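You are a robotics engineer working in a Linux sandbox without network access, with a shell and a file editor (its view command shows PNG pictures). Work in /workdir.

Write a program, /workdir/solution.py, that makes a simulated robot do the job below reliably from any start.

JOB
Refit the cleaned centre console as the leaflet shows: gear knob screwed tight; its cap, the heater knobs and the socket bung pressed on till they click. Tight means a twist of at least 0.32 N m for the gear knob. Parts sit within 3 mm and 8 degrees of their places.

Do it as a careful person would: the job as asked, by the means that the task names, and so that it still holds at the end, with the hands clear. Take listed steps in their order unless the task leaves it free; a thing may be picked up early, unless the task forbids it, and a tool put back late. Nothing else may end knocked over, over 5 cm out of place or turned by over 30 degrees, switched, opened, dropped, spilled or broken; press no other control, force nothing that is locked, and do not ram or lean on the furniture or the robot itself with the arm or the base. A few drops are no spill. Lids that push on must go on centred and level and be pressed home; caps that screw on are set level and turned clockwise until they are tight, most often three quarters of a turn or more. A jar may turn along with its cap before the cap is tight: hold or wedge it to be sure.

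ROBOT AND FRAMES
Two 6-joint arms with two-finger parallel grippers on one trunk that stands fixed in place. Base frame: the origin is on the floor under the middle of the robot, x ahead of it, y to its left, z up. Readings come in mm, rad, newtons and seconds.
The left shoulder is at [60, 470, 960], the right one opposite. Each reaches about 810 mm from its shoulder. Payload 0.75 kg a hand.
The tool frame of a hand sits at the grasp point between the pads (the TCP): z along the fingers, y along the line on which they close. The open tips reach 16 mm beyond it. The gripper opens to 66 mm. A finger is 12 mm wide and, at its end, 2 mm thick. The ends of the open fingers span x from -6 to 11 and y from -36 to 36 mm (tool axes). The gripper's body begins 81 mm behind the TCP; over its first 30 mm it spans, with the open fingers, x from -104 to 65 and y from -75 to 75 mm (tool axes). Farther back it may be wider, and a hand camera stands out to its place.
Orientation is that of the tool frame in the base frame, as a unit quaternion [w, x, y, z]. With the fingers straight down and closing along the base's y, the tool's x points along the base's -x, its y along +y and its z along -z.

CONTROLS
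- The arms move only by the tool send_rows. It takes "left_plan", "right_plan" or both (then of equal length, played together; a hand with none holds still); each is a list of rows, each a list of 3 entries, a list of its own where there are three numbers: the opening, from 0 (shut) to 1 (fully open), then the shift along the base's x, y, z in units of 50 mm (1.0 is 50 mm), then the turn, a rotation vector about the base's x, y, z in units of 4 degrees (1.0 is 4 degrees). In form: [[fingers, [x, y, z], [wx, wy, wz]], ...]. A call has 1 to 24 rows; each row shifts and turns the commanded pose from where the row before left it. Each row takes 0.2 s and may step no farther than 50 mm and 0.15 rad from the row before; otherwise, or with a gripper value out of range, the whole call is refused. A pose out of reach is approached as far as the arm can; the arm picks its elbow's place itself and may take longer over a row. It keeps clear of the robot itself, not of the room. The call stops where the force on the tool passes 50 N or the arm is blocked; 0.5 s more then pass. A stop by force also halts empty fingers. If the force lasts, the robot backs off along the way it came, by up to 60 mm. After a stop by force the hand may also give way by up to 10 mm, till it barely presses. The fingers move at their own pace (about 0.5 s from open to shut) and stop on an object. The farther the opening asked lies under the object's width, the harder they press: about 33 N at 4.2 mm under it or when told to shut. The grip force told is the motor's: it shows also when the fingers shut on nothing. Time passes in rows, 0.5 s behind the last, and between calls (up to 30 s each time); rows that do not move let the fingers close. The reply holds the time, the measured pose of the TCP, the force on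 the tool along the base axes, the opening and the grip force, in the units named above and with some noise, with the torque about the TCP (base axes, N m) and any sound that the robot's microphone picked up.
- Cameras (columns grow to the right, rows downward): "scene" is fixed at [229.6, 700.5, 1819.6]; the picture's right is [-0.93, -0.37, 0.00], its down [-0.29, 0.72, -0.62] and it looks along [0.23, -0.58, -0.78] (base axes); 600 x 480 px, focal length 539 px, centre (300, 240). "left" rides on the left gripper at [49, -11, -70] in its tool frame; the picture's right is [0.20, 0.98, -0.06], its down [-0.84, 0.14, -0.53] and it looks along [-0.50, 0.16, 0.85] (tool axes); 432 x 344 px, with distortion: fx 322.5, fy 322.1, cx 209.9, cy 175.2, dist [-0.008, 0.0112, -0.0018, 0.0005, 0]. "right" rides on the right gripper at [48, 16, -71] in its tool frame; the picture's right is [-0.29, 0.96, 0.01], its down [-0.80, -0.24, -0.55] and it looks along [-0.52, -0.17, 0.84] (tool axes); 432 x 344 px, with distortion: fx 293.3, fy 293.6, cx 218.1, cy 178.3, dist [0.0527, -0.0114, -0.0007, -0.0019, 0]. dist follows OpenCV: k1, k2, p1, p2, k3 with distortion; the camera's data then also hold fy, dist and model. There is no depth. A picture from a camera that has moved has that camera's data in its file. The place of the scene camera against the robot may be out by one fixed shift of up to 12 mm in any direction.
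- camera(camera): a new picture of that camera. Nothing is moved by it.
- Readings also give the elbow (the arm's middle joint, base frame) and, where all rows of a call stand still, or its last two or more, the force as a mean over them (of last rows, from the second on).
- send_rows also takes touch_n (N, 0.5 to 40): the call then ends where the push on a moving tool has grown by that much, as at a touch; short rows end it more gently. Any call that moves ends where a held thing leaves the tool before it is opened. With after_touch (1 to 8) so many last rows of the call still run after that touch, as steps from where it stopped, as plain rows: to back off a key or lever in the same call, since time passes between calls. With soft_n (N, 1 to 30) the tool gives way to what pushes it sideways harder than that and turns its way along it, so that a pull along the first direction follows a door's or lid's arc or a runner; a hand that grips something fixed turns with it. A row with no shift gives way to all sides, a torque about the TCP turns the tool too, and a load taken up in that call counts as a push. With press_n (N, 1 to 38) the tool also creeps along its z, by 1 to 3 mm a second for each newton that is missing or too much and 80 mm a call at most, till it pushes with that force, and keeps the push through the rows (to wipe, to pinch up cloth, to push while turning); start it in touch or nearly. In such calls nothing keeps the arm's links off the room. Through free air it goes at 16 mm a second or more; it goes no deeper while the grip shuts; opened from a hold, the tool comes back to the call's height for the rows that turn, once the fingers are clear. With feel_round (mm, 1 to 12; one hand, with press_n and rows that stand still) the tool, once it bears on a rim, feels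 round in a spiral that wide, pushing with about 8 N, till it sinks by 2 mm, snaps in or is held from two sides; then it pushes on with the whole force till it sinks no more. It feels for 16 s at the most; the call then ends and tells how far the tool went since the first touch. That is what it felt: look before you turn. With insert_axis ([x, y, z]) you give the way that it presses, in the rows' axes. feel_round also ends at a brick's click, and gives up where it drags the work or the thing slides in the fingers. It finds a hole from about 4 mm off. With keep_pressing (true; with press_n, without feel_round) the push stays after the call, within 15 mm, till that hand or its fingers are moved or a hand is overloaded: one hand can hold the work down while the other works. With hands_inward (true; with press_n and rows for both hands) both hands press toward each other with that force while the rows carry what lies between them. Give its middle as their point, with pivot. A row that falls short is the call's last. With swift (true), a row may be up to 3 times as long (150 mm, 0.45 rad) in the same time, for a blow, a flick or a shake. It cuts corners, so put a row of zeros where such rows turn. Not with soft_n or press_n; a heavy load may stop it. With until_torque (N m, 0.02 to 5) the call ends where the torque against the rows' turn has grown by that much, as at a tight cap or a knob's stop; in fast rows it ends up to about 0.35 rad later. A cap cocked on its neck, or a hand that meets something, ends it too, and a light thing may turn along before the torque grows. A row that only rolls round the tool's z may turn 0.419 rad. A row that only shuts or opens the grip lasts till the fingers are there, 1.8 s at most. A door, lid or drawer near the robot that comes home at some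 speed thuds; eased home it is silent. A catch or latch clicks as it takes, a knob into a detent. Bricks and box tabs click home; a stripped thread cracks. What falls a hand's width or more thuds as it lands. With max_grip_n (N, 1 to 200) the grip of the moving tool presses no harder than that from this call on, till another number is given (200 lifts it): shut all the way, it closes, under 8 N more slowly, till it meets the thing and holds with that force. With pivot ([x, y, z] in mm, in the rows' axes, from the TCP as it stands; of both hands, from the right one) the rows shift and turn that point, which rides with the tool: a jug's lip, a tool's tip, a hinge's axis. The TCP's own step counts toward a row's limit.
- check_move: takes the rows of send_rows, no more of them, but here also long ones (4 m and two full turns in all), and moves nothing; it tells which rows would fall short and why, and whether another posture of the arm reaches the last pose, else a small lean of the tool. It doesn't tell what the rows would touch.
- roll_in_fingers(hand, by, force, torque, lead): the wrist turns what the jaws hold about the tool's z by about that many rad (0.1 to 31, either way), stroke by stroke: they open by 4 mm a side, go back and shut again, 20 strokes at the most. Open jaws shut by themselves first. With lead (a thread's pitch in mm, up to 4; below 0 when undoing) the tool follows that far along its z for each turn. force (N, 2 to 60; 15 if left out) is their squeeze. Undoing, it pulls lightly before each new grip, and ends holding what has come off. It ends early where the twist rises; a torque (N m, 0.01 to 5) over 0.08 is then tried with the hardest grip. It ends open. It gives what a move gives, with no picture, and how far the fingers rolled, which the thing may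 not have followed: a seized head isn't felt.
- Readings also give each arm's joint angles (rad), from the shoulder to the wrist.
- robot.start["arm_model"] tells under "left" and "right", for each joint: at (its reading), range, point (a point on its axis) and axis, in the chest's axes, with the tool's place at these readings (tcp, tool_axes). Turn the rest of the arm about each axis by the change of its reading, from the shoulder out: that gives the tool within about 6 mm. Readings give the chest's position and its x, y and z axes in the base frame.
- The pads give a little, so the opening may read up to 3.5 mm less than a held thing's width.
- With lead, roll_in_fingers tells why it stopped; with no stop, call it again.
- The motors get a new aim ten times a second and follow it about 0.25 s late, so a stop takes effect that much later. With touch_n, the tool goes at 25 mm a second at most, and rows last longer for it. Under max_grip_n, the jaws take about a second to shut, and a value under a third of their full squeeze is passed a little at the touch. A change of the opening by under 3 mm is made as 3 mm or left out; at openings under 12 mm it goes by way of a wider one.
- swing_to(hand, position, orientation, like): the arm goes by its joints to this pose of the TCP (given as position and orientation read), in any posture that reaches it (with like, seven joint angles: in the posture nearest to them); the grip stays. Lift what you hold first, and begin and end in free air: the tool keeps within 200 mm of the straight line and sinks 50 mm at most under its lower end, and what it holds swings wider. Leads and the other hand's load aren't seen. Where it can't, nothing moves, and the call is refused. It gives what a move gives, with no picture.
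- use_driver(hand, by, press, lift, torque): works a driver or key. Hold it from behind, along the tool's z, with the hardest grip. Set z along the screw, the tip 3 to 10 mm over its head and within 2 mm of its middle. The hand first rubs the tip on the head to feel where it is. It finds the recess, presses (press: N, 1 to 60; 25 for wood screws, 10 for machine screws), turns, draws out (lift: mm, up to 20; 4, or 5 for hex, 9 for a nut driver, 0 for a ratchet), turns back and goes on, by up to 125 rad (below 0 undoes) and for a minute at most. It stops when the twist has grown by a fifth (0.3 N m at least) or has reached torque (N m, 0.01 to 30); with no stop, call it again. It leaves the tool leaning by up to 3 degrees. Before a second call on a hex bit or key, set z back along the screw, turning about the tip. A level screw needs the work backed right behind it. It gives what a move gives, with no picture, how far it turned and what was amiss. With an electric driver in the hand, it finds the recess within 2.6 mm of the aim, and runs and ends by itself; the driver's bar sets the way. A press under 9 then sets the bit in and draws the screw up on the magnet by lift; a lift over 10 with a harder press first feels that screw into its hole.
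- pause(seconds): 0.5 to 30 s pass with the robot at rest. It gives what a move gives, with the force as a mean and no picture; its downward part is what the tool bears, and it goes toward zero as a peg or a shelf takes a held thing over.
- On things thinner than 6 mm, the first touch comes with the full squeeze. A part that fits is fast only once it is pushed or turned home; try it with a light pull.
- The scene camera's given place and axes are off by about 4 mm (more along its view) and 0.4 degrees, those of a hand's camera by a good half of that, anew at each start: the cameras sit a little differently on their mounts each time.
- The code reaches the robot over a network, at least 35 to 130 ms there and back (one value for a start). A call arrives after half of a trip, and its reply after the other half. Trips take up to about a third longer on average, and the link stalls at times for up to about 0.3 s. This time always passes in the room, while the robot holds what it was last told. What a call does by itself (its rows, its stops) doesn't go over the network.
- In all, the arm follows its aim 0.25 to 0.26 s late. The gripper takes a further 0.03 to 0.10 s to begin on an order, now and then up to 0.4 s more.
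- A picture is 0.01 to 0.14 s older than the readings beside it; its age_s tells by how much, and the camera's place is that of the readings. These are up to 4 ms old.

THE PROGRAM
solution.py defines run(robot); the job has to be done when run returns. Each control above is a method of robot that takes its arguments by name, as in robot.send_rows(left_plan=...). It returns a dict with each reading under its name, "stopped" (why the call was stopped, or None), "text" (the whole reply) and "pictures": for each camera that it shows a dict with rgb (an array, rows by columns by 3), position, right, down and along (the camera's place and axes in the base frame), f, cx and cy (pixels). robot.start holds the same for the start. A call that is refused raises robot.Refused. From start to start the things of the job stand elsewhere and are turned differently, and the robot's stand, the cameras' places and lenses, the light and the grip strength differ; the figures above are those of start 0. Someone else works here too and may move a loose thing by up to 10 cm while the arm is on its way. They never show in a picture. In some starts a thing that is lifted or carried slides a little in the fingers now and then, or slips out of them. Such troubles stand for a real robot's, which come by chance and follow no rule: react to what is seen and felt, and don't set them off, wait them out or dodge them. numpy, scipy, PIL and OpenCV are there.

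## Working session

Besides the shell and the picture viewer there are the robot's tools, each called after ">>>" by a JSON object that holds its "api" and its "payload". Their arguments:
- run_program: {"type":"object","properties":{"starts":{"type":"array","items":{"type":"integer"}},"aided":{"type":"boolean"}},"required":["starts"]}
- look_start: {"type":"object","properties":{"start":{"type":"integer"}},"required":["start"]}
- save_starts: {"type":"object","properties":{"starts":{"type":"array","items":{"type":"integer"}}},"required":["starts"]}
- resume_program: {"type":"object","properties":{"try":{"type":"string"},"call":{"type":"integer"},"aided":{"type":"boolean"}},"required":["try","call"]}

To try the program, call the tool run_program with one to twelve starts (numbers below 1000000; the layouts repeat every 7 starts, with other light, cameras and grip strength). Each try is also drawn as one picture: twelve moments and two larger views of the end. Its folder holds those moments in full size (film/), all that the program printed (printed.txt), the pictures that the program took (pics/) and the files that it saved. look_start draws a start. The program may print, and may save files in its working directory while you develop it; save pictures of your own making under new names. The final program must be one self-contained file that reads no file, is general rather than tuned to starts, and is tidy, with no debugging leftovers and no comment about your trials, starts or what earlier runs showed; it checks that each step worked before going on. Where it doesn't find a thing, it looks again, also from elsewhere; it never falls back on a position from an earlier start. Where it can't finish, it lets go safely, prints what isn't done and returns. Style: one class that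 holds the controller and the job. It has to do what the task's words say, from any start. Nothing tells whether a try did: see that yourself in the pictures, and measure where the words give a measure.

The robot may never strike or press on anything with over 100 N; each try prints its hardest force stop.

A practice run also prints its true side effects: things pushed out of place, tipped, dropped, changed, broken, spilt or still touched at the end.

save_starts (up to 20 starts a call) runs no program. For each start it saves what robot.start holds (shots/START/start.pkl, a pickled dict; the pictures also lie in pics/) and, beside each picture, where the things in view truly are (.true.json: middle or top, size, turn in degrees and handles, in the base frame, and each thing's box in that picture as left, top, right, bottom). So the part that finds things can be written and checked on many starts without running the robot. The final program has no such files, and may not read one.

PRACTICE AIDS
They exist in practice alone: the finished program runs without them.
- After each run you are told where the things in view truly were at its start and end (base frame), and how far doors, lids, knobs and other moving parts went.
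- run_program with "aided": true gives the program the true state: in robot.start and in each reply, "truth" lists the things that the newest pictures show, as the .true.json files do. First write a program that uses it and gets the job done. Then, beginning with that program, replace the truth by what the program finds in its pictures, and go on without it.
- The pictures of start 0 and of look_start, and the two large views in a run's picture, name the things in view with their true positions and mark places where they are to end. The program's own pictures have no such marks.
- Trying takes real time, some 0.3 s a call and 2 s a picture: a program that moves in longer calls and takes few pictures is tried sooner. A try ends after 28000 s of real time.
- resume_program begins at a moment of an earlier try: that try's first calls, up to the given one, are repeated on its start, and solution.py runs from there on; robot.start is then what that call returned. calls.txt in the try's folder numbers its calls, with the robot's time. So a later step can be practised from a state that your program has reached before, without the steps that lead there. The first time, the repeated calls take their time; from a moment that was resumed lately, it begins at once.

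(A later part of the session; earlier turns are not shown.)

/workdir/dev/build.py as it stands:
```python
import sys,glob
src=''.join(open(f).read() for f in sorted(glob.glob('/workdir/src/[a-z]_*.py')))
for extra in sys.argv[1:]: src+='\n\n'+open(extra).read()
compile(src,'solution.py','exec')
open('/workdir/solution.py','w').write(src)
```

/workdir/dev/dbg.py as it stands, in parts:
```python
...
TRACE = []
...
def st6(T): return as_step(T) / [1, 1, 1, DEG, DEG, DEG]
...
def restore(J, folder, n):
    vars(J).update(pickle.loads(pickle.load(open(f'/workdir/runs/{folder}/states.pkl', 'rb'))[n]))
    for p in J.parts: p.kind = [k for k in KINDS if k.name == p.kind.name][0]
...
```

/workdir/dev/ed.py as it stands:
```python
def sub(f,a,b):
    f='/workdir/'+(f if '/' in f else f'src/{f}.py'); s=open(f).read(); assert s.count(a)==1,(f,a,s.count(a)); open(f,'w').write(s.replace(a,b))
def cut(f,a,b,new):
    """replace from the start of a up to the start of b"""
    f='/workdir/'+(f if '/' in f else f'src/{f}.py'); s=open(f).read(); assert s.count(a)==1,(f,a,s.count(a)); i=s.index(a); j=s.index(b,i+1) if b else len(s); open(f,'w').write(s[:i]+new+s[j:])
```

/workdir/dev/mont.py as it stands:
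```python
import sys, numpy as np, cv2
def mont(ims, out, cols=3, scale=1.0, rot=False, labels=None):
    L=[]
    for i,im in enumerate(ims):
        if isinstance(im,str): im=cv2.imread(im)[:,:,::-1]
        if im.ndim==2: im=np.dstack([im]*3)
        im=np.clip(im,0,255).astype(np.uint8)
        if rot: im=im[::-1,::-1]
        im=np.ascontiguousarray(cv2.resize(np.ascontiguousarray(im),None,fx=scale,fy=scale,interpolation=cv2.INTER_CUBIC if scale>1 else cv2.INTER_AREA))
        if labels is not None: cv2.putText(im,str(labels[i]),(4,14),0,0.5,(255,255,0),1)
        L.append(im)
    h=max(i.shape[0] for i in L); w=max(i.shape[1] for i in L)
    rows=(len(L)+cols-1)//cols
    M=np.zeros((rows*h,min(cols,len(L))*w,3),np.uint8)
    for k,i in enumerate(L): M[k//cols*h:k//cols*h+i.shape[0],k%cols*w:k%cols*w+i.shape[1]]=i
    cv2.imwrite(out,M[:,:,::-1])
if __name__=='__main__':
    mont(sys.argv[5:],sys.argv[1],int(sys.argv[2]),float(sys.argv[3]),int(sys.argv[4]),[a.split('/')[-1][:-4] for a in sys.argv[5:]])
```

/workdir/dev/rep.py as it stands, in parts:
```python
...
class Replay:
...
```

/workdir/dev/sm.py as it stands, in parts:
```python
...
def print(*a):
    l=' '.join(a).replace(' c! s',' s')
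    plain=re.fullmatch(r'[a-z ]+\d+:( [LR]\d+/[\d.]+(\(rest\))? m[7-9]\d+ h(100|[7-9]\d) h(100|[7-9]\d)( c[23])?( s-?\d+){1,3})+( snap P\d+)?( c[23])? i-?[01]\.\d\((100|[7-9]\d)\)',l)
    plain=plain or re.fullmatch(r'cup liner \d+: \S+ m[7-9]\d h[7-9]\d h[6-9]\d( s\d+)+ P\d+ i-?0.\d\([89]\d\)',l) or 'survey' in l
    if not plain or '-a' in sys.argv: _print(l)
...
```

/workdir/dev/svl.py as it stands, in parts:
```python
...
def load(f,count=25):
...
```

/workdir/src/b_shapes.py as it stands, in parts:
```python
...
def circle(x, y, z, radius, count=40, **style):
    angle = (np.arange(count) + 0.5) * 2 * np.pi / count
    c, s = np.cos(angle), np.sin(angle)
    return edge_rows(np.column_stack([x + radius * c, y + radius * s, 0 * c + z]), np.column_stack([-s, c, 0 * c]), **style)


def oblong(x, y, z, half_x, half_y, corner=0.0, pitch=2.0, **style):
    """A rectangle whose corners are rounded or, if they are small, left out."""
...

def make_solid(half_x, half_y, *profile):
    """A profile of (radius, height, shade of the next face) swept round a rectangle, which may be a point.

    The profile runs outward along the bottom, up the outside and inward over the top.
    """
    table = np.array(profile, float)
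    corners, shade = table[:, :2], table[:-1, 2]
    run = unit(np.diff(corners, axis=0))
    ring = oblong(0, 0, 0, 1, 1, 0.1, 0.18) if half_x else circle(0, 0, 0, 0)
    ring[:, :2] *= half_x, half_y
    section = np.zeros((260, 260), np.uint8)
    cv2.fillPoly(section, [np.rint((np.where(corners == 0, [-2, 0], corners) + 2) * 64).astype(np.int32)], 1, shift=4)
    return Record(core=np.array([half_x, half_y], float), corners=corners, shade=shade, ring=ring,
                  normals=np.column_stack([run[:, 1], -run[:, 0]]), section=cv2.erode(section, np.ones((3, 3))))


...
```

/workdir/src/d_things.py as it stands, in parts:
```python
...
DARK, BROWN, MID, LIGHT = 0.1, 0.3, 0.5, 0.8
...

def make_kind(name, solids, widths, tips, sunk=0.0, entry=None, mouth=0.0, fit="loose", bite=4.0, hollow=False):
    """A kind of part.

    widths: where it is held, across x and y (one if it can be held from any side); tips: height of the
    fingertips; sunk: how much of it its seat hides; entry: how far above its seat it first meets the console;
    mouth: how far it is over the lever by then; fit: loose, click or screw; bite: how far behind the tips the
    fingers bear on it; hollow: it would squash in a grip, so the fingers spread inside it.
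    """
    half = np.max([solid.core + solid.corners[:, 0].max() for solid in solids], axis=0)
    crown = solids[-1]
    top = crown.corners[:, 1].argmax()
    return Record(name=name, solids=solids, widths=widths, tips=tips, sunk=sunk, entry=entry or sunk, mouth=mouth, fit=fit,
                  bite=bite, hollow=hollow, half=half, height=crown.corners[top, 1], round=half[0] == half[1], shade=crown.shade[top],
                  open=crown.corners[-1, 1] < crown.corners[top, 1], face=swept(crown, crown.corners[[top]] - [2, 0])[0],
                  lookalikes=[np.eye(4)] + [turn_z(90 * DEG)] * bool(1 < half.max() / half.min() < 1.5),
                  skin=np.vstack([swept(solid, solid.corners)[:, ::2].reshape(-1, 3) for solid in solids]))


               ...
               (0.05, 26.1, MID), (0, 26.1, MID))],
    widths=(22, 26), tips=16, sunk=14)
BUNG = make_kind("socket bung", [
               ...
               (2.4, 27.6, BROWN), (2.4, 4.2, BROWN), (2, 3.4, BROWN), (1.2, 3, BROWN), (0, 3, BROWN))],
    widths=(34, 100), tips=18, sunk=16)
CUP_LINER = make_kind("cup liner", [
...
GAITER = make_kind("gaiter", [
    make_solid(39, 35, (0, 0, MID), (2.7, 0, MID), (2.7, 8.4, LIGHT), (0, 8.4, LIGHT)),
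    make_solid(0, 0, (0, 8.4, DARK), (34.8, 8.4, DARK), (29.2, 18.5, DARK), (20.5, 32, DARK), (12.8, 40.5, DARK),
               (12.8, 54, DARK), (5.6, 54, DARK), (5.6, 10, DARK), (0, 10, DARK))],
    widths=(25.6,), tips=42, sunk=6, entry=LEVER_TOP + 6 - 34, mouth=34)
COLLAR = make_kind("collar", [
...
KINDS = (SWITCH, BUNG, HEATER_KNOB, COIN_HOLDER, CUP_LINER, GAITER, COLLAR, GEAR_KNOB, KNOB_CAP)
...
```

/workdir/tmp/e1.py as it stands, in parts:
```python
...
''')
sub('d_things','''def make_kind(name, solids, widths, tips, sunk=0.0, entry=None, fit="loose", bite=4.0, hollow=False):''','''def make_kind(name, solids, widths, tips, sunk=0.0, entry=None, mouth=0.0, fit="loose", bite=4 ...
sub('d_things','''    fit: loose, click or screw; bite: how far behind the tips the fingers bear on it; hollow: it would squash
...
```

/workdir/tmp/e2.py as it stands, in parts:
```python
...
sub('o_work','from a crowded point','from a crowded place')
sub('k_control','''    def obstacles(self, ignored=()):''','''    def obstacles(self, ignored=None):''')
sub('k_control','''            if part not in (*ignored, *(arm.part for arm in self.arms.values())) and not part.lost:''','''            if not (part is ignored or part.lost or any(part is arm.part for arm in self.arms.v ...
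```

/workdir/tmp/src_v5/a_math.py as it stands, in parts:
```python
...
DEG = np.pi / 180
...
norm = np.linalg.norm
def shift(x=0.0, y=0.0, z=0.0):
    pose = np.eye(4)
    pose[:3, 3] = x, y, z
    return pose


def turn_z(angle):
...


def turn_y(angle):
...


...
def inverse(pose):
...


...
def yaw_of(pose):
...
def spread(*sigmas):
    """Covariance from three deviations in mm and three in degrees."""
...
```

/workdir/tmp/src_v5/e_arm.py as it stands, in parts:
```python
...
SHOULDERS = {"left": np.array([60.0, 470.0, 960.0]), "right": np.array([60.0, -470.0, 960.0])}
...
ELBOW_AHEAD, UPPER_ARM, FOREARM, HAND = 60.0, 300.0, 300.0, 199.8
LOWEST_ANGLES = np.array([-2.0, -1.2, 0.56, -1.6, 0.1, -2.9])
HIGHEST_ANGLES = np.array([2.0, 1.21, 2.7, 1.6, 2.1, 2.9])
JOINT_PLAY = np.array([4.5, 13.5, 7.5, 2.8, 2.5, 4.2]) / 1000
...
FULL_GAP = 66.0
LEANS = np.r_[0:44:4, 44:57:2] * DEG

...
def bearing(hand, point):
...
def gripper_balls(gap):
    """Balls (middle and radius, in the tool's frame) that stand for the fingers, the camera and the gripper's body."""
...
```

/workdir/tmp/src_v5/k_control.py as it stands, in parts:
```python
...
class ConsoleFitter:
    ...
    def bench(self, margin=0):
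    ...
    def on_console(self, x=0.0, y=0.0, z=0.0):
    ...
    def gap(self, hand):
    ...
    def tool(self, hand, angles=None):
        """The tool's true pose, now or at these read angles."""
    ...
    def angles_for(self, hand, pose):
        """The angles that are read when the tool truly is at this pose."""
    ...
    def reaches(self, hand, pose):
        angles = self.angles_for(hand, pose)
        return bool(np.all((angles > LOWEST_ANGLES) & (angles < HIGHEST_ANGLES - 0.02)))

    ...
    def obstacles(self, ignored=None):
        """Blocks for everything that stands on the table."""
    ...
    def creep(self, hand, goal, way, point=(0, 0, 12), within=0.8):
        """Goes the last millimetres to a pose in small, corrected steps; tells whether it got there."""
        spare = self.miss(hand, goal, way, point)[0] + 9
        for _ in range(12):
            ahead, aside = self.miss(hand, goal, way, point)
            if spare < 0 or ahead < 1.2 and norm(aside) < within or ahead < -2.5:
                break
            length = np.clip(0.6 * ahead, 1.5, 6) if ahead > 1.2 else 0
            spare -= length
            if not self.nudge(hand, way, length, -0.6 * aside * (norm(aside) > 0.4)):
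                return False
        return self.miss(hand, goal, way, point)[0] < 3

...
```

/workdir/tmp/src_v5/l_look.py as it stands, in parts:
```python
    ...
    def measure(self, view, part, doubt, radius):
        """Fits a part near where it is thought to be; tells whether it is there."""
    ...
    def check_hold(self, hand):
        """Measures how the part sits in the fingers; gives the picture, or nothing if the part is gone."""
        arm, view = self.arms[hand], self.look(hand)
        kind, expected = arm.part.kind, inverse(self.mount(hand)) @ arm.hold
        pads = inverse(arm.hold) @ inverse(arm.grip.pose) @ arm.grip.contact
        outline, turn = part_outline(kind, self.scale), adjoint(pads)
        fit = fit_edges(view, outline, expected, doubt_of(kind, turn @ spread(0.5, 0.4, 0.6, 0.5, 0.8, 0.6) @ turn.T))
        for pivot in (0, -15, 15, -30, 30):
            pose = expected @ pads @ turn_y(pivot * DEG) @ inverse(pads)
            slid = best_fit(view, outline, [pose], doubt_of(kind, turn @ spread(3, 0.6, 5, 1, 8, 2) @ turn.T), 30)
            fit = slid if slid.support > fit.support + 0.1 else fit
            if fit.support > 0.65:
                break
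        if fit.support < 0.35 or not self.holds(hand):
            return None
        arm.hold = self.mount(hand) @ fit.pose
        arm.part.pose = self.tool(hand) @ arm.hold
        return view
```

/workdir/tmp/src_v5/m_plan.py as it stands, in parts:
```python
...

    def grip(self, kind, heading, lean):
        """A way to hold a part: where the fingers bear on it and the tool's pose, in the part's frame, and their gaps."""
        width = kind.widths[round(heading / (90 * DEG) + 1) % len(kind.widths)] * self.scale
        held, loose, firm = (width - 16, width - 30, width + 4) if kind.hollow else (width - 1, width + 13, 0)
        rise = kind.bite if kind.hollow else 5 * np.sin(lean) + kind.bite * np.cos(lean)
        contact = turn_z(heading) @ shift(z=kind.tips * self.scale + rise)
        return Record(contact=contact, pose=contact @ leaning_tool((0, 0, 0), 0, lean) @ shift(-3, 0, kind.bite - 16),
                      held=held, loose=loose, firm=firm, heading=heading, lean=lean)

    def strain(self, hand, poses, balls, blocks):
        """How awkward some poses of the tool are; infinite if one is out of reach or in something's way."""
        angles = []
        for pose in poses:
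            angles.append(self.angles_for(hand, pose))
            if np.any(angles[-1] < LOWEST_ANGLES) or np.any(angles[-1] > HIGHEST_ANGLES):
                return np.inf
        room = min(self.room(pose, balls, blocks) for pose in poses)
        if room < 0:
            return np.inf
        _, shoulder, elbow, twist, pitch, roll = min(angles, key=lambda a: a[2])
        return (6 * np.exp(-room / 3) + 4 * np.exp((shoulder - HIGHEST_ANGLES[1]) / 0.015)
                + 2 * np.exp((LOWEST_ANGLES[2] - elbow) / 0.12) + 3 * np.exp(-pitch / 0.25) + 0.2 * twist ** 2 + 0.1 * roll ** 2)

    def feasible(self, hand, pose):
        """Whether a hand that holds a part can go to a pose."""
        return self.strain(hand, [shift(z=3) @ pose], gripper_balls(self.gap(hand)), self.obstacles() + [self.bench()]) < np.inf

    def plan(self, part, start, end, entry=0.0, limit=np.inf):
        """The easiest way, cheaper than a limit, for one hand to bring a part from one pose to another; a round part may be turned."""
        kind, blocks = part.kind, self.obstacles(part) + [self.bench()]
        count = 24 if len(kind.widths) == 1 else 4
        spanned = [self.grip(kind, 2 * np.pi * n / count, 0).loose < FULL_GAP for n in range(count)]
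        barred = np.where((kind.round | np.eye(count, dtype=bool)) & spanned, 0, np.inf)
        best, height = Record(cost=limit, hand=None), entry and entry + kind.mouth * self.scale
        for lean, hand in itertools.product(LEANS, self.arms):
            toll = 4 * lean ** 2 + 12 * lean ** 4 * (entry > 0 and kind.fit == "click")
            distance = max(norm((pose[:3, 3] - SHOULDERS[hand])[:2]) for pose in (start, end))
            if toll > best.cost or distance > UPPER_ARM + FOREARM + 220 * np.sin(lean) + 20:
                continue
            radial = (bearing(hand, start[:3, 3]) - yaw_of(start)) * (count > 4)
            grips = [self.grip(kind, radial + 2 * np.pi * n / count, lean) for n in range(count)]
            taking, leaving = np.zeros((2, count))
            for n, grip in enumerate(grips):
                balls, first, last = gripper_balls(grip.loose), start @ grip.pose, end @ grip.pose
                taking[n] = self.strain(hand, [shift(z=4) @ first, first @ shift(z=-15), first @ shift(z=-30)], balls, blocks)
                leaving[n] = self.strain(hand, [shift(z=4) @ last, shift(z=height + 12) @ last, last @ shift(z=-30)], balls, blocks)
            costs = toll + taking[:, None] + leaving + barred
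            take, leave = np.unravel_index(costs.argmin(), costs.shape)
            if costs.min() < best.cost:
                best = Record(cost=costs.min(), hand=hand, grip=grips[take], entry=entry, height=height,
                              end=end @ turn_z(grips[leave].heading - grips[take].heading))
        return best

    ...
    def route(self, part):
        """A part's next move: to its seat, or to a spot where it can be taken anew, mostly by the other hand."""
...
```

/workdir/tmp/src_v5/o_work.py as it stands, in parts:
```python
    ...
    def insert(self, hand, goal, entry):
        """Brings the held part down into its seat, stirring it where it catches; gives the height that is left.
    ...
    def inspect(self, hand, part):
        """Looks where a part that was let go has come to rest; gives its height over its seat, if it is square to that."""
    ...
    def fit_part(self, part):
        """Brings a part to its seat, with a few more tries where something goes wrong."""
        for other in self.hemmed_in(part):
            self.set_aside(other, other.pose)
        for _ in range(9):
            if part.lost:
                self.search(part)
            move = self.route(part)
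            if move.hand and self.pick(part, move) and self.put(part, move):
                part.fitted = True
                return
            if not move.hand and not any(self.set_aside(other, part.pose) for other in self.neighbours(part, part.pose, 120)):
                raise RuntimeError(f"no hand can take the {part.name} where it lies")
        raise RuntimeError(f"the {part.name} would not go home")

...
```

```bash
cd /workdir && python - <<'E'
import sys; sys.path.insert(0,'dev')
from ed import *
sub('e_arm','HIGHEST_ANGLES = np.array([2.0, 1.21, 2.7, 1.6, 2.1, 2.9])','HIGHEST_ANGLES = np.array([2.0, 1.24, 2.7, 1.6, 2.1, 2.9])')
sub('e_arm','LEANS = np.r_[0:44:4, 44:57:2] * DEG','''# Ways to reach out: how far the fingers lean, and by how many mm they stop short of a part's middle.
STRETCHES = [(lean * DEG, 0) for lean in np.r_[0:44:4, 44:57:2]] + [(57 * DEG, short) for short in range(2, 15, 2)]''')
sub('k_control','HIGHEST_ANGLES - 0.02','HIGHEST_ANGLES - 0.05')
sub('m_plan','def grip(self, kind, heading, lean):','def grip(self, kind, heading, lean, short=0):')
sub('m_plan','shift(z=kind.tips * self.scale + rise)','shift(-short, 0, kind.tips * self.scale + rise)')
sub('m_plan','def strain(self, hand, poses, balls, blocks):','def strain(self, hand, poses, balls, blocks, slack=0.0):')
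sub('m_plan','angles[-1] < LOWEST_ANGLES)','angles[-1] < LOWEST_ANGLES - slack)')
sub('m_plan','4 * np.exp((shoulder - HIGHEST_ANGLES[1]) / 0.015)','30 * np.exp((shoulder - HIGHEST_ANGLES[1]) / 0.015)')
sub('m_plan','''        return self.strain(hand, [shift(z=3) @ pose], gripper_balls(self.gap(hand)), self.obstacles() + [self.bench()]) < np.inf''',
'''        balls, blocks = gripper_balls(self.gap(hand)), self.obstacles() + [self.bench()]
        return self.strain(hand, [shift(z=3) @ pose], balls, blocks, slack=0.14) < np.inf''')
cut('m_plan','        count = 24 if len','            for n, grip in enumerate(grips):','''        headings = np.array(kind.flats or range(0, 360, 15)) * DEG
        spanned = [self.grip(kind, heading, 0).loose < FULL_GAP for heading in headings]
        barred = np.where((kind.round | np.eye(len(headings), dtype=bool)) & spanned, 0, np.inf)
        best, height = Record(cost=limit, hand=None), entry and entry + kind.mouth * self.scale
        for (lean, short), hand in itertools.product(STRETCHES, self.arms):
            toll = 4 * lean ** 2 + 0.2 * short ** 2 + (entry > 0) * (12 * lean ** 4 * (kind.fit == "click") + 3 * short)
            distance = max(norm((pose[:3, 3] - SHOULDERS[hand])[:2]) for pose in (start, end))
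            if toll > best.cost or distance > UPPER_ARM + FOREARM + 220 * np.sin(lean) + 20:
                continue
            radial = 0 if kind.flats else bearing(hand, start[:3, 3]) - yaw_of(start)
            grips = [self.grip(kind, radial + heading, lean, short) for heading in headings]
            taking, leaving = np.zeros((2, len(grips)))
''')
sub('d_things','def make_kind(name, solids, widths, tips, sunk','def make_kind(name, solids, widths, tips, flats=(), sunk')
cut('d_things','    widths: where it is held','    """\n    half','''    widths: where it is held, across x and y; tips: height of the fingertips; flats: the headings (degrees) at which
    the fingers meet flat faces; sunk: how much of it its seat hides; entry: how far above its seat it first meets the
    console; mouth: how far it is over the lever by then; fit: loose, click or screw; bite: how far behind the tips
    the fingers bear on it; hollow: it would squash in a grip, so the fingers spread inside it.
''')
cut('d_things','    return Record(name=name','                  open=','''    return Record(name=name, solids=solids, widths=widths, tips=tips, flats=flats, sunk=sunk, entry=entry or sunk,
                  mouth=mouth, fit=fit, bite=bite, hollow=hollow, half=half, height=crown.corners[top, 1],
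                  round=half[0] == half[1], shade=crown.shade[top],
''')
sub('d_things','widths=(22, 26), tips=16,','widths=(22, 26), tips=16, flats=range(0, 360, 90),')
sub('d_things','widths=(34, 100), tips=18,','widths=(34, 100), tips=18, flats=range(0, 360, 90),')
sub('d_things','widths=(25.6,), tips=42,','widths=(25.6,), tips=42, flats=range(15, 360, 30),')
sub('d_things','(2.7, 8.4, LIGHT), (0, 8.4, LIGHT)),','(2.7, 8.4, LIGHT), (0, 8.4, LIGHT), count=30),')
sub('b_shapes','def make_solid(half_x, half_y, *profile):','def make_solid(half_x, half_y, *profile, count=10):')
sub('b_shapes','''inward over the top.
''','''inward over the top; count: points to a side.
''')
sub('b_shapes','oblong(0, 0, 0, 1, 1, 0.1, 0.18) if half_x else circle(0, 0, 0, 0)','oblong(0, 0, 0, 1, 1, 0.1, 1.8 / count) if half_x else circle(0, 0, 0, 0, 4 * count)')
sub('l_look','''        for pivot in (0, -15, 15, -30, 30):
            pose = expected @ pads @ turn_y(pivot * DEG) @ inverse(pads)''','''        for pivot, twist in ((0, 0), (0, -8), (0, 8), (-15, 0), (15, 0), (-30, 0), (30, 0)):
            pose = expected @ pads @ turn_y(pivot * DEG) @ turn_z(twist * DEG) @ inverse(pads)''')
E
python dev/build.py dev/dbg.py
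cat > tmp/hold_eval.py <<'E'
import sys; sys.path.insert(0,'dev')
from svl import *
np.set_printoptions(precision=1)
for nm in sys.argv[1:]:
  res={'m':[],'h':[],'i':[]}
  for c in pickle.load(open(f'tmp/{nm}.pkl','rb')):
    J,v=c.J,c.view
    if c.true is None or c.run=='028_start29': continue
    for p in J.parts: p.kind=[k for k in KINDS if k.name==p.kind.name][0]
    J.robot=Record(log=[(0,0,c.rep)]); J.look=lambda h:v; J.glance=lambda *a:v; S.overlay=lambda *a:0; S.keep=lambda J:0; a=J.arms[c.hand]
    if c.tag=='h': b=J.tool(c.hand)@a.hold; ok=J.check_hold(c.hand)
    if c.tag=='m': b=c.part.pose; ok=J.measure(v,c.part,spread(8,8,1,.4,.4,6),40)
    if c.tag=='i': b=J.on_console(*c.part.seat); r=J.inspect(c.hand,c.part); ok=r<2
    sup=max(f.support for _,f in S.FITS); e=S.st6(inverse(c.true)@c.part.pose@turn_z(np.pi*round(yaw_of(inverse(c.true)@c.part.pose)/np.pi))); d=S.st6(inverse(b)@c.part.pose)
    if not ok or abs(e[5])>2 or norm(e[:2])>6 or sup<.55 or c.tag=='h' and abs(d).max()>1.5: print(c.run,c.n,c.tag,bool(ok),'%.2f'%sup,'err',e,'chg',d,c.t['tilt'])
    else: res[c.tag].append([sup*10,*e])
  for k,r in res.items(): print(nm,k,len(r),np.mean(r,0),np.std(r,0))
E
python tmp/hold_eval.py coin gaiter
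```

```text
028_start25 609 h True 0.69 err [ 1.4  2.1  1.3 -0.9 -0.  -1. ] chg [ 0.6 -0.1  4.4 -0.6 -0.2  0.1] 0
028_start26 664 h True 0.92 err [ 0.9 -3.4 -2.4  0.7 -0.  -0.3] chg [-0.1  2.5 -0.3  0.7  0.1 -0.1] 0
028_start27 677 h True 0.92 err [0.8 1.6 0.1 1.3 0.2 0.4] chg [0.2 2.1 0.4 1.5 0.1 0.3] 0
028_start28 652 h True 0.97 err [ 0.2  0.4  0.9 -0.3  0.1 -0.1] chg [ 0.   0.7  1.5 -0.4  0.   0.1] 0
028_start30 562 h True 0.94 err [ 0.3 -1.8  0.3  0.3  0.1 -0.4] chg [-0.   1.7  1.3  0.3 -0.  -0. ] 0
028_start30 565 h True 0.91 err [ 0.8 -1.   0.9  0.8  0.2  0. ] chg [-0.   1.7  1.3  0.7 -0.   0. ] 0
028_start33 670 h True 0.86 err [ 0.2 -0.9 -3.5  0.7 -0.2 -0.2] chg [-0.1  1.1 -2.8  0.8  0.4 -0.7] 0
028_start34 756 h True 0.89 err [ 0.3  0.9 -0.3 -0.   0.3  0.2] chg [-0.2  2.9 -0.1 -0.  -0.   0.4] 0
029_start26 727 h True 0.52 err [  0.1 -28.2  -1.4  -1.1   0.3  -0.6] chg [-0.  -2.1 -2.  -1.  -0.  -0.9] 0
029_start26 730 h True 0.51 err [  0.5 -26.9  -0.9   0.5  -0.   -0.3] chg [ 0.2  0.1  0.3  0.2 -0.  -0. ] 0
029_start26 752 h True 0.51 err [  1.1 -31.7  -1.3  -6.   -0.2  -2.2] chg [ 0.1 -4.3 -0.1 -5.9 -0.1 -2.1] 0
029_start26 767 h True 0.51 err [  0.4 -32.   -2.2  -4.5  -0.4  -2.1] chg [ 0.2 -3.6  0.1 -4.5 -0.1 -1.9] 2
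029_start32 653 h True 0.67 err [0.8 0.1 1.8 1.1 0.  0.9] chg [ 0.6 -1.5  3.3  0.6  0.2  2.2] 0
029_start32 656 h True 0.82 err [ 0.5 -0.   0.8 -0.1 -0.2 -0.6] chg [-0.2 -1.8  3.   0.1 -0.   0.3] 0
029_start34 720 h True 0.93 err [ 0.9 -0.3  0.9  0.5  0.1  0.3] chg [-0.   2.8  1.7  0.5 -0.   0. ] 0
029_start34 723 h True 0.87 err [ 0.6 -0.9 -0.2 -0.5 -0.1 -0.3] chg [ 0.   2.5  1.   0.1 -0.  -0.1] 1
029_start37 641 h True 0.93 err [-1.1 -1.6  0.4 -0.1  0.2 -0.7] chg [-0.1  2.4  1.3  0.3  0.   0.2] 0
029_start37 644 h True 0.88 err [-0.1 -0.6  0.7  0.7  0.1 -0.1] chg [-0.1  2.1  1.2  0.3  0.1  0. ] 0
029_start37 665 h True 0.90 err [ 0.1  1.6  1.   8.5  0.  -0.5] chg [ 0.   5.4  2.7  8.7 -0.  -0.3] 8
029_start39 670 m False 0.29 err [-42.7 -34.6  -0.4   0.    0.    0.8] chg [0. 0. 0. 0. 0. 0.] 0
029_start39 683 h True 0.93 err [ 0.8  1.3  2.7 -0.1  0.4  0.3] chg [ 0.1 -1.3  2.9  0.1 -0.2  0.2] 0
coin m 34 [ 9.2  1.2 -1.  -0.3 -0.   0.  -0.1] [0.9 1.  2.6 0.9 0.1 0.1 0.5]
coin h 31 [ 8.9  0.5  0.5  0.2  0.4 -0.  -0.1] [0.7 1.  1.9 0.7 0.4 0.3 0.4]
coin i 17 [9.6 0.4 0.1 0.8 0.  0.  0.1] [0.2 0.7 1.  0.4 0.2 0.2 0.5]
028_start27 784 h True 0.65 err [  6.5  -9.8  -0.3 -13.7 -10.2   9.1] chg [  6.5 -10.4   1.4 -14.5  -9.   -0. ] 19
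028_start34 821 i False 0.86 err [-1.6  3.8 -1.3  5.   0.4  0.1] chg [-1.6  5.6  2.3  5.   0.3 -1.9] 5
028_start34 848 i False 0.89 err [ 0.   3.3 -1.3  5.   0.3 -0.4] chg [-0.   5.1  2.3  5.   0.3 -1.4] 5
028_start34 916 i False 0.89 err [ 0.1  3.4 -1.1  5.   0.  -1. ] chg [-0.1  4.6  2.5  5.   0.1  1. ] 5
029_start35 765 h True 0.67 err [-0.2 -1.7 -1.  -1.5 -0.4  1.1] chg [ 0.2 -1.6  0.3 -1.4 -0.3 -2.8] 1
029_start35 782 h True 0.71 err [-0.4 -1.4  0.1 -0.5 -0.1  1. ] chg [ 0.2 -0.8  0.3 -0.7 -0.  -3. ] 0
029_start35 815 i False 0.81 err [-0.5  1.1 -0.6  0.4  0.3 -1. ] chg [-0.9  2.2  6.1  0.4  0.3 -5. ] 0
029_start35 846 i False 0.79 err [-0.7  0.9 -0.6  0.4  0.3 -1.5] chg [-1.1  2.   6.1  0.4  0.3 -8.5] 0
029_start35 863 h True 0.82 err [-1.3  2.4 -0.8  0.5  0.3 -2.3] chg [-0.3  0.7 -0.4  0.4  0.1  5.7] 0
029_start35 888 h True 0.67 err [-0.5  1.3 -1.5  0.2  0.3 -2.8] chg [-0.   0.1 -0.1 -0.1 -0.   5.4] 1
029_start35 902 h True 0.75 err [-1.6  2.2 -0.8  0.6  0.3 -4.3] chg [-1.1  1.5 -0.3  1.2  0.9  4.4] 1
029_start35 940 i False 0.83 err [-0.3  0.3 -0.1  0.4  0.2 -0.6] chg [-0.1 -0.9  6.6  0.4  0.2  8.4] 0
gaiter m 25 [ 8.8  0.4  0.1 -0.4  0.5  0.1 -0.3] [0.4 1.1 1.7 0.8 1.3 0.2 0.5]
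gaiter h 49 [ 8.4  0.2 -0.1 -0.2  0.2  0.1 -0. ] [0.7 0.8 1.4 0.9 0.9 0.3 0.7]
gaiter i 20 [ 8.4  0.1 -0.1 -0.2  0.1  0.1 -0.1] [0.3 0.6 0.7 0.6 0.1 0.2 0.4]
```

```bash
cd /workdir && cat > dev/slide.py <<'E'
import sys,pickle,numpy as np
for f in sys.argv[1:]:
    log=pickle.load(open(f'/workdir/runs/{f}/log.pkl','rb')); P=[(int(l.split()[-3]),' '.join(l.split()[1:-3])) for l in open(f'/workdir/runs/{f}/trace.txt') if l.startswith('PART')]
    C=[(n,np.r_[t['centre'][:2],t['yaw']]) for n,e in enumerate(log) for t in e[2].get('truth',[]) if t['name']=='centre console']
    at=lambda n:[c for k,c in C if k<=n][-1]; out=[]
    for (a,name),(b,_) in zip(P,P[1:]+[(9999,0)]):
        d=at(b)-at(a)
        if np.linalg.norm(d)>3: out.append('%s %s'%(name,d.astype(int).tolist()))
    print(f,(C[-1][1]-C[0][1]).astype(int).tolist(),'; '.join(out))
E
python dev/slide.py $(cd runs; ls -d 029_*); ls tmp/*.py tmp/sv_* | tr '\n' ' '
```

```text
029_start26 [0, 0, 0] 
029_start27 [6, 0, -1] 
029_start29 [4, -2, -1] 
029_start31 [-5, -1, 0] gear knob [-12, -4, 0]
029_start32 [13, 1, -2] gear knob [5, 0, -2]
029_start34 [19, 9, -1] gear knob [6, 11, -2]
029_start35 [5, 2, -1] 
029_start36 [2, -2, 0] 
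029_start37 [-3, -2, -1] gear knob [-6, -2, -1]
029_start38 [-10, 0, -3] gear knob [-20, -3, -3]
029_start39 [3, -1, -1] 
029_start40 [2, -1, 0] 
tmp/a.py tmp/b.py tmp/bias.py tmp/cal.py tmp/cal2.py tmp/cal3.py tmp/cap.py tmp/cases.py tmp/coin.py tmp/coin_eval.py tmp/coin_opt.py tmp/col.py tmp/cons.py tmp/depth.py tmp/det.py tmp/e.py tmp/e1.py tmp/e2.py tmp/err.py tmp/err2.py tmp/fc.py tmp/find.py tmp/fing.py tmp/grab.py tmp/hold_eval.py tmp/id.py tmp/insp.py tmp/lay.py tmp/leaf.py tmp/opt.py tmp/parts.py tmp/parts2.py tmp/plan.py tmp/prof.py tmp/sag.py tmp/servo.py tmp/show.py tmp/sv.py tmp/sv_020_start0.pkl tmp/sv_023_start1.pkl tmp/sv_023_start3.pkl tmp/sv_023_start4.pkl tmp/sv_023_start6.pkl tmp/sv_023_start7.pkl tmp/sv_025_start2.pkl tmp/sv_025_start5.pkl tmp/sv_025_start8.pkl tmp/sw.py tmp/t.py tmp/t26.py tmp/t32.py tmp/t34.py tmp/tq.py 
```

```bash
cd /workdir && cat tmp/id.py | head -20; (time python tmp/id.py 023_start1 023_start3 023_start4 023_start6 025_start2 025_start5) 2>&1 | cut -c1-220 | tail -30; grep -n "PART knob cap" runs/029_start39/trace.txt; cat > tmp/t.py <<'E'
import sys; sys.path.insert(0,'dev')
from rep import *
np.set_printoptions(precision=3)
for f,nm in (('029_start39','knob cap'),('029_start39','socket bung'),('029_start32','socket bung'),('029_start32','gaiter'),('029_start37','gaiter'),('029_start38','heater knob'),('029_start38','collar')):
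    R=Replay(f); n=[int(l.split()[-3]) for l in R.trace if l.startswith('PART '+nm)][0]; J=R.at(n); p=[p for p in J.parts if not p.fitted][0]; m=J.route(p)
    print(f,nm,m.hand,'%.1f'%m.cost,m.hand and (round(m.grip.lean/DEG),m.entry,norm(m.grip.contact[:2,3]),J.angles_for(m.hand,p.pose@m.grip.pose)))
E
python tmp/t.py
```

```text
import sys,resource; sys.path.insert(0,'dev')
from svl import *
for f in sys.argv[1:] or [g[7:-4] for g in sorted(glob.glob('tmp/sv_*.pkl'))]:
    J,views,T=load(f,31); S.TRACE.clear(); t=time.time(); J.scan=lambda h,p,d:(print("close",p.round(),end=" "),views[0])[1]; J.identify(views); t=time.time()-t; bad=[]
    for p in J.parts:
        c=[(norm(x[2][:2,3]-p.pose[:2,3]),abs(wrap(yaw_of(x[2])-yaw_of(p.pose),np.pi))/DEG*(not p.kind.round)) for x in T if x[1]==p.kind.name]
        if p.lost or c and (min(c)[0]>7 or min(c)[1]>5): bad.append((p.name,p.lost,np.round(min(c or [0]))))
    print(f,'%.0fs'%t,resource.getrusage(0).ru_maxrss//1000,bad,' | '.join(l.split()[2][:3]+' '+' '.join(x[2:] for x in l.split() if x[:2]=='0.') for l in S.TRACE if 'cand' in l),[int(np.angle(tint(p.colour))/DEG) for p in J.parts[:6] if not p.lost]); del views
close [ 387. -372.  731.] 023_start1 24s 307 [('cup liner', False, array([8., 0.]))] swi 92 90 89 89 84 83 72 | soc 80 49 | hea 92 87 52 | coi 91 32 | cup 82 73 40 | gai 86 59 | col 83 64 | gea 87 41 | kno 78 75 [54, -1,
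023_start3 20s 352 [] swi 92 89 87 87 85 84 74 | soc 78 48 | hea 92 88 53 | coi 90 47 | cup 82 79 42 | gai 80 60 | col 88 61 | gea 88 50 | kno 79 77 [39, 129, -5, -123, -151, 60]
close [ 500. -311.  743.] close [ 514. -435.  743.] close [ 593. -307.  744.] 023_start4 20s 352 [] swi 88 85 85 81 80 79 71 | soc 76 48 | hea 88 84 48 | coi 85 44 | cup 73 72 47 | gai 73 54 | col 81 59 | gea 84 36 | kno
023_start6 21s 352 [] swi 95 93 92 91 89 81 71 | soc 82 53 | hea 90 89 52 | coi 93 41 | cup 83 78 44 | gai 82 58 | col 85 58 | gea 84 49 | kno 85 66 [20, -8, 49, -149, 124, -143]
close [ 538. -540.  741.] close [ 595. -407.  742.] 025_start2 23s 359 [] swi 94 94 91 89 87 84 71 | soc 88 45 | hea 93 93 47 | coi 90 46 | cup 80 72 37 | gai 74 52 | col 89 64 | gea 83 38 | kno 78 69 [57, -106, 6, 30, -
close [362. 190. 749.] close [640. 223. 750.] 025_start5 24s 359 [] swi 88 88 87 85 80 75 64 | soc 74 48 | hea 79 78 52 | coi 85 45 | cup 85 85 44 | gai 84 59 | col 85 60 | gea 83 41 | kno 84 68 [60, 123, -2, -132, 35, -

real	2m15.044s
user	2m13.047s
sys	0m1.007s
361:PART knob cap 1135 clock 1448.0
029_start39 knob cap right 45.9 (57, 0, np.float64(12.000000000000002), array([ 0.105,  1.235,  0.787,  0.979,  0.336, -1.236]))
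029_start39 socket bung left 4.2 (46, 0, np.float64(0.0), array([-0.273,  1.168,  0.77 ,  0.044,  0.409, -0.014]))
029_start32 socket bung left 5.5 (50, 0, np.float64(0.0), array([-0.363,  1.192,  0.762,  0.052,  0.324, -0.021]))
029_start32 gaiter right 2.7 (36, np.float64(43.40477779030961), np.float64(0.0), array([ 0.161,  0.686,  1.591,  0.786,  0.608, -1.499]))
029_start37 gaiter right 2.7 (36, np.float64(47.41907513014775), np.float64(0.0), array([-0.1  ,  0.719,  1.505,  0.849,  0.802, -1.717]))
029_start38 heater knob left 7.7 (40, np.float64(10.425116614728264), np.float64(0.0), array([-0.699,  1.069,  0.999,  0.76 ,  1.318, -2.009]))
029_start38 collar left 5.3 (40, 0, np.float64(0.0), array([-0.332,  1.175,  0.789,  0.078,  0.452,  0.054]))
```

```bash
cd /workdir && python - <<'E'
import sys; sys.path.insert(0,'dev')
from ed import *
sub('e_arm','''[(lean * DEG, 0) for lean in np.r_[0:44:4, 44:57:2]] + [(57 * DEG, short) for short in range(2, 15, 2)]''','''[(lean * DEG, short) for lean in np.r_[0:44:4, 44:57:2] for short in range(0, 15 if lean > 50 else 1, 2)]''')
E
python dev/build.py dev/dbg.py; python tmp/t.py | head -3
cat > tmp/r39.py <<'E'
def main(J, robot):
    restore(J, '029_start39', 1135); J.readings.update(robot.start)
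    try: J.fit_part(J.parts[-1])
    finally: print('\n'.join(TRACE))
E
python dev/build.py dev/dbg.py tmp/r39.py
```

```text
029_start39 knob cap right 24.2 (54, 0, np.float64(8.0), array([ 0.189,  1.224,  0.776, -0.099,  0.22 ,  0.011]))
029_start39 socket bung left 4.2 (46, 0, np.float64(0.0), array([-0.273,  1.168,  0.77 ,  0.044,  0.409, -0.014]))
029_start32 socket bung left 5.5 (50, 0, np.float64(0.0), array([-0.363,  1.192,  0.762,  0.052,  0.324, -0.021]))
```

```bash
cd /workdir && python - <<'E'
import sys; sys.path.insert(0,'dev')
from ed import *
sub('o_work','        for _ in range(9):\n            if part.lost:','        for _ in range(12):\n            if part.lost:')
E
python dev/build.py dev/dbg.py
```

```text
(no output)
```

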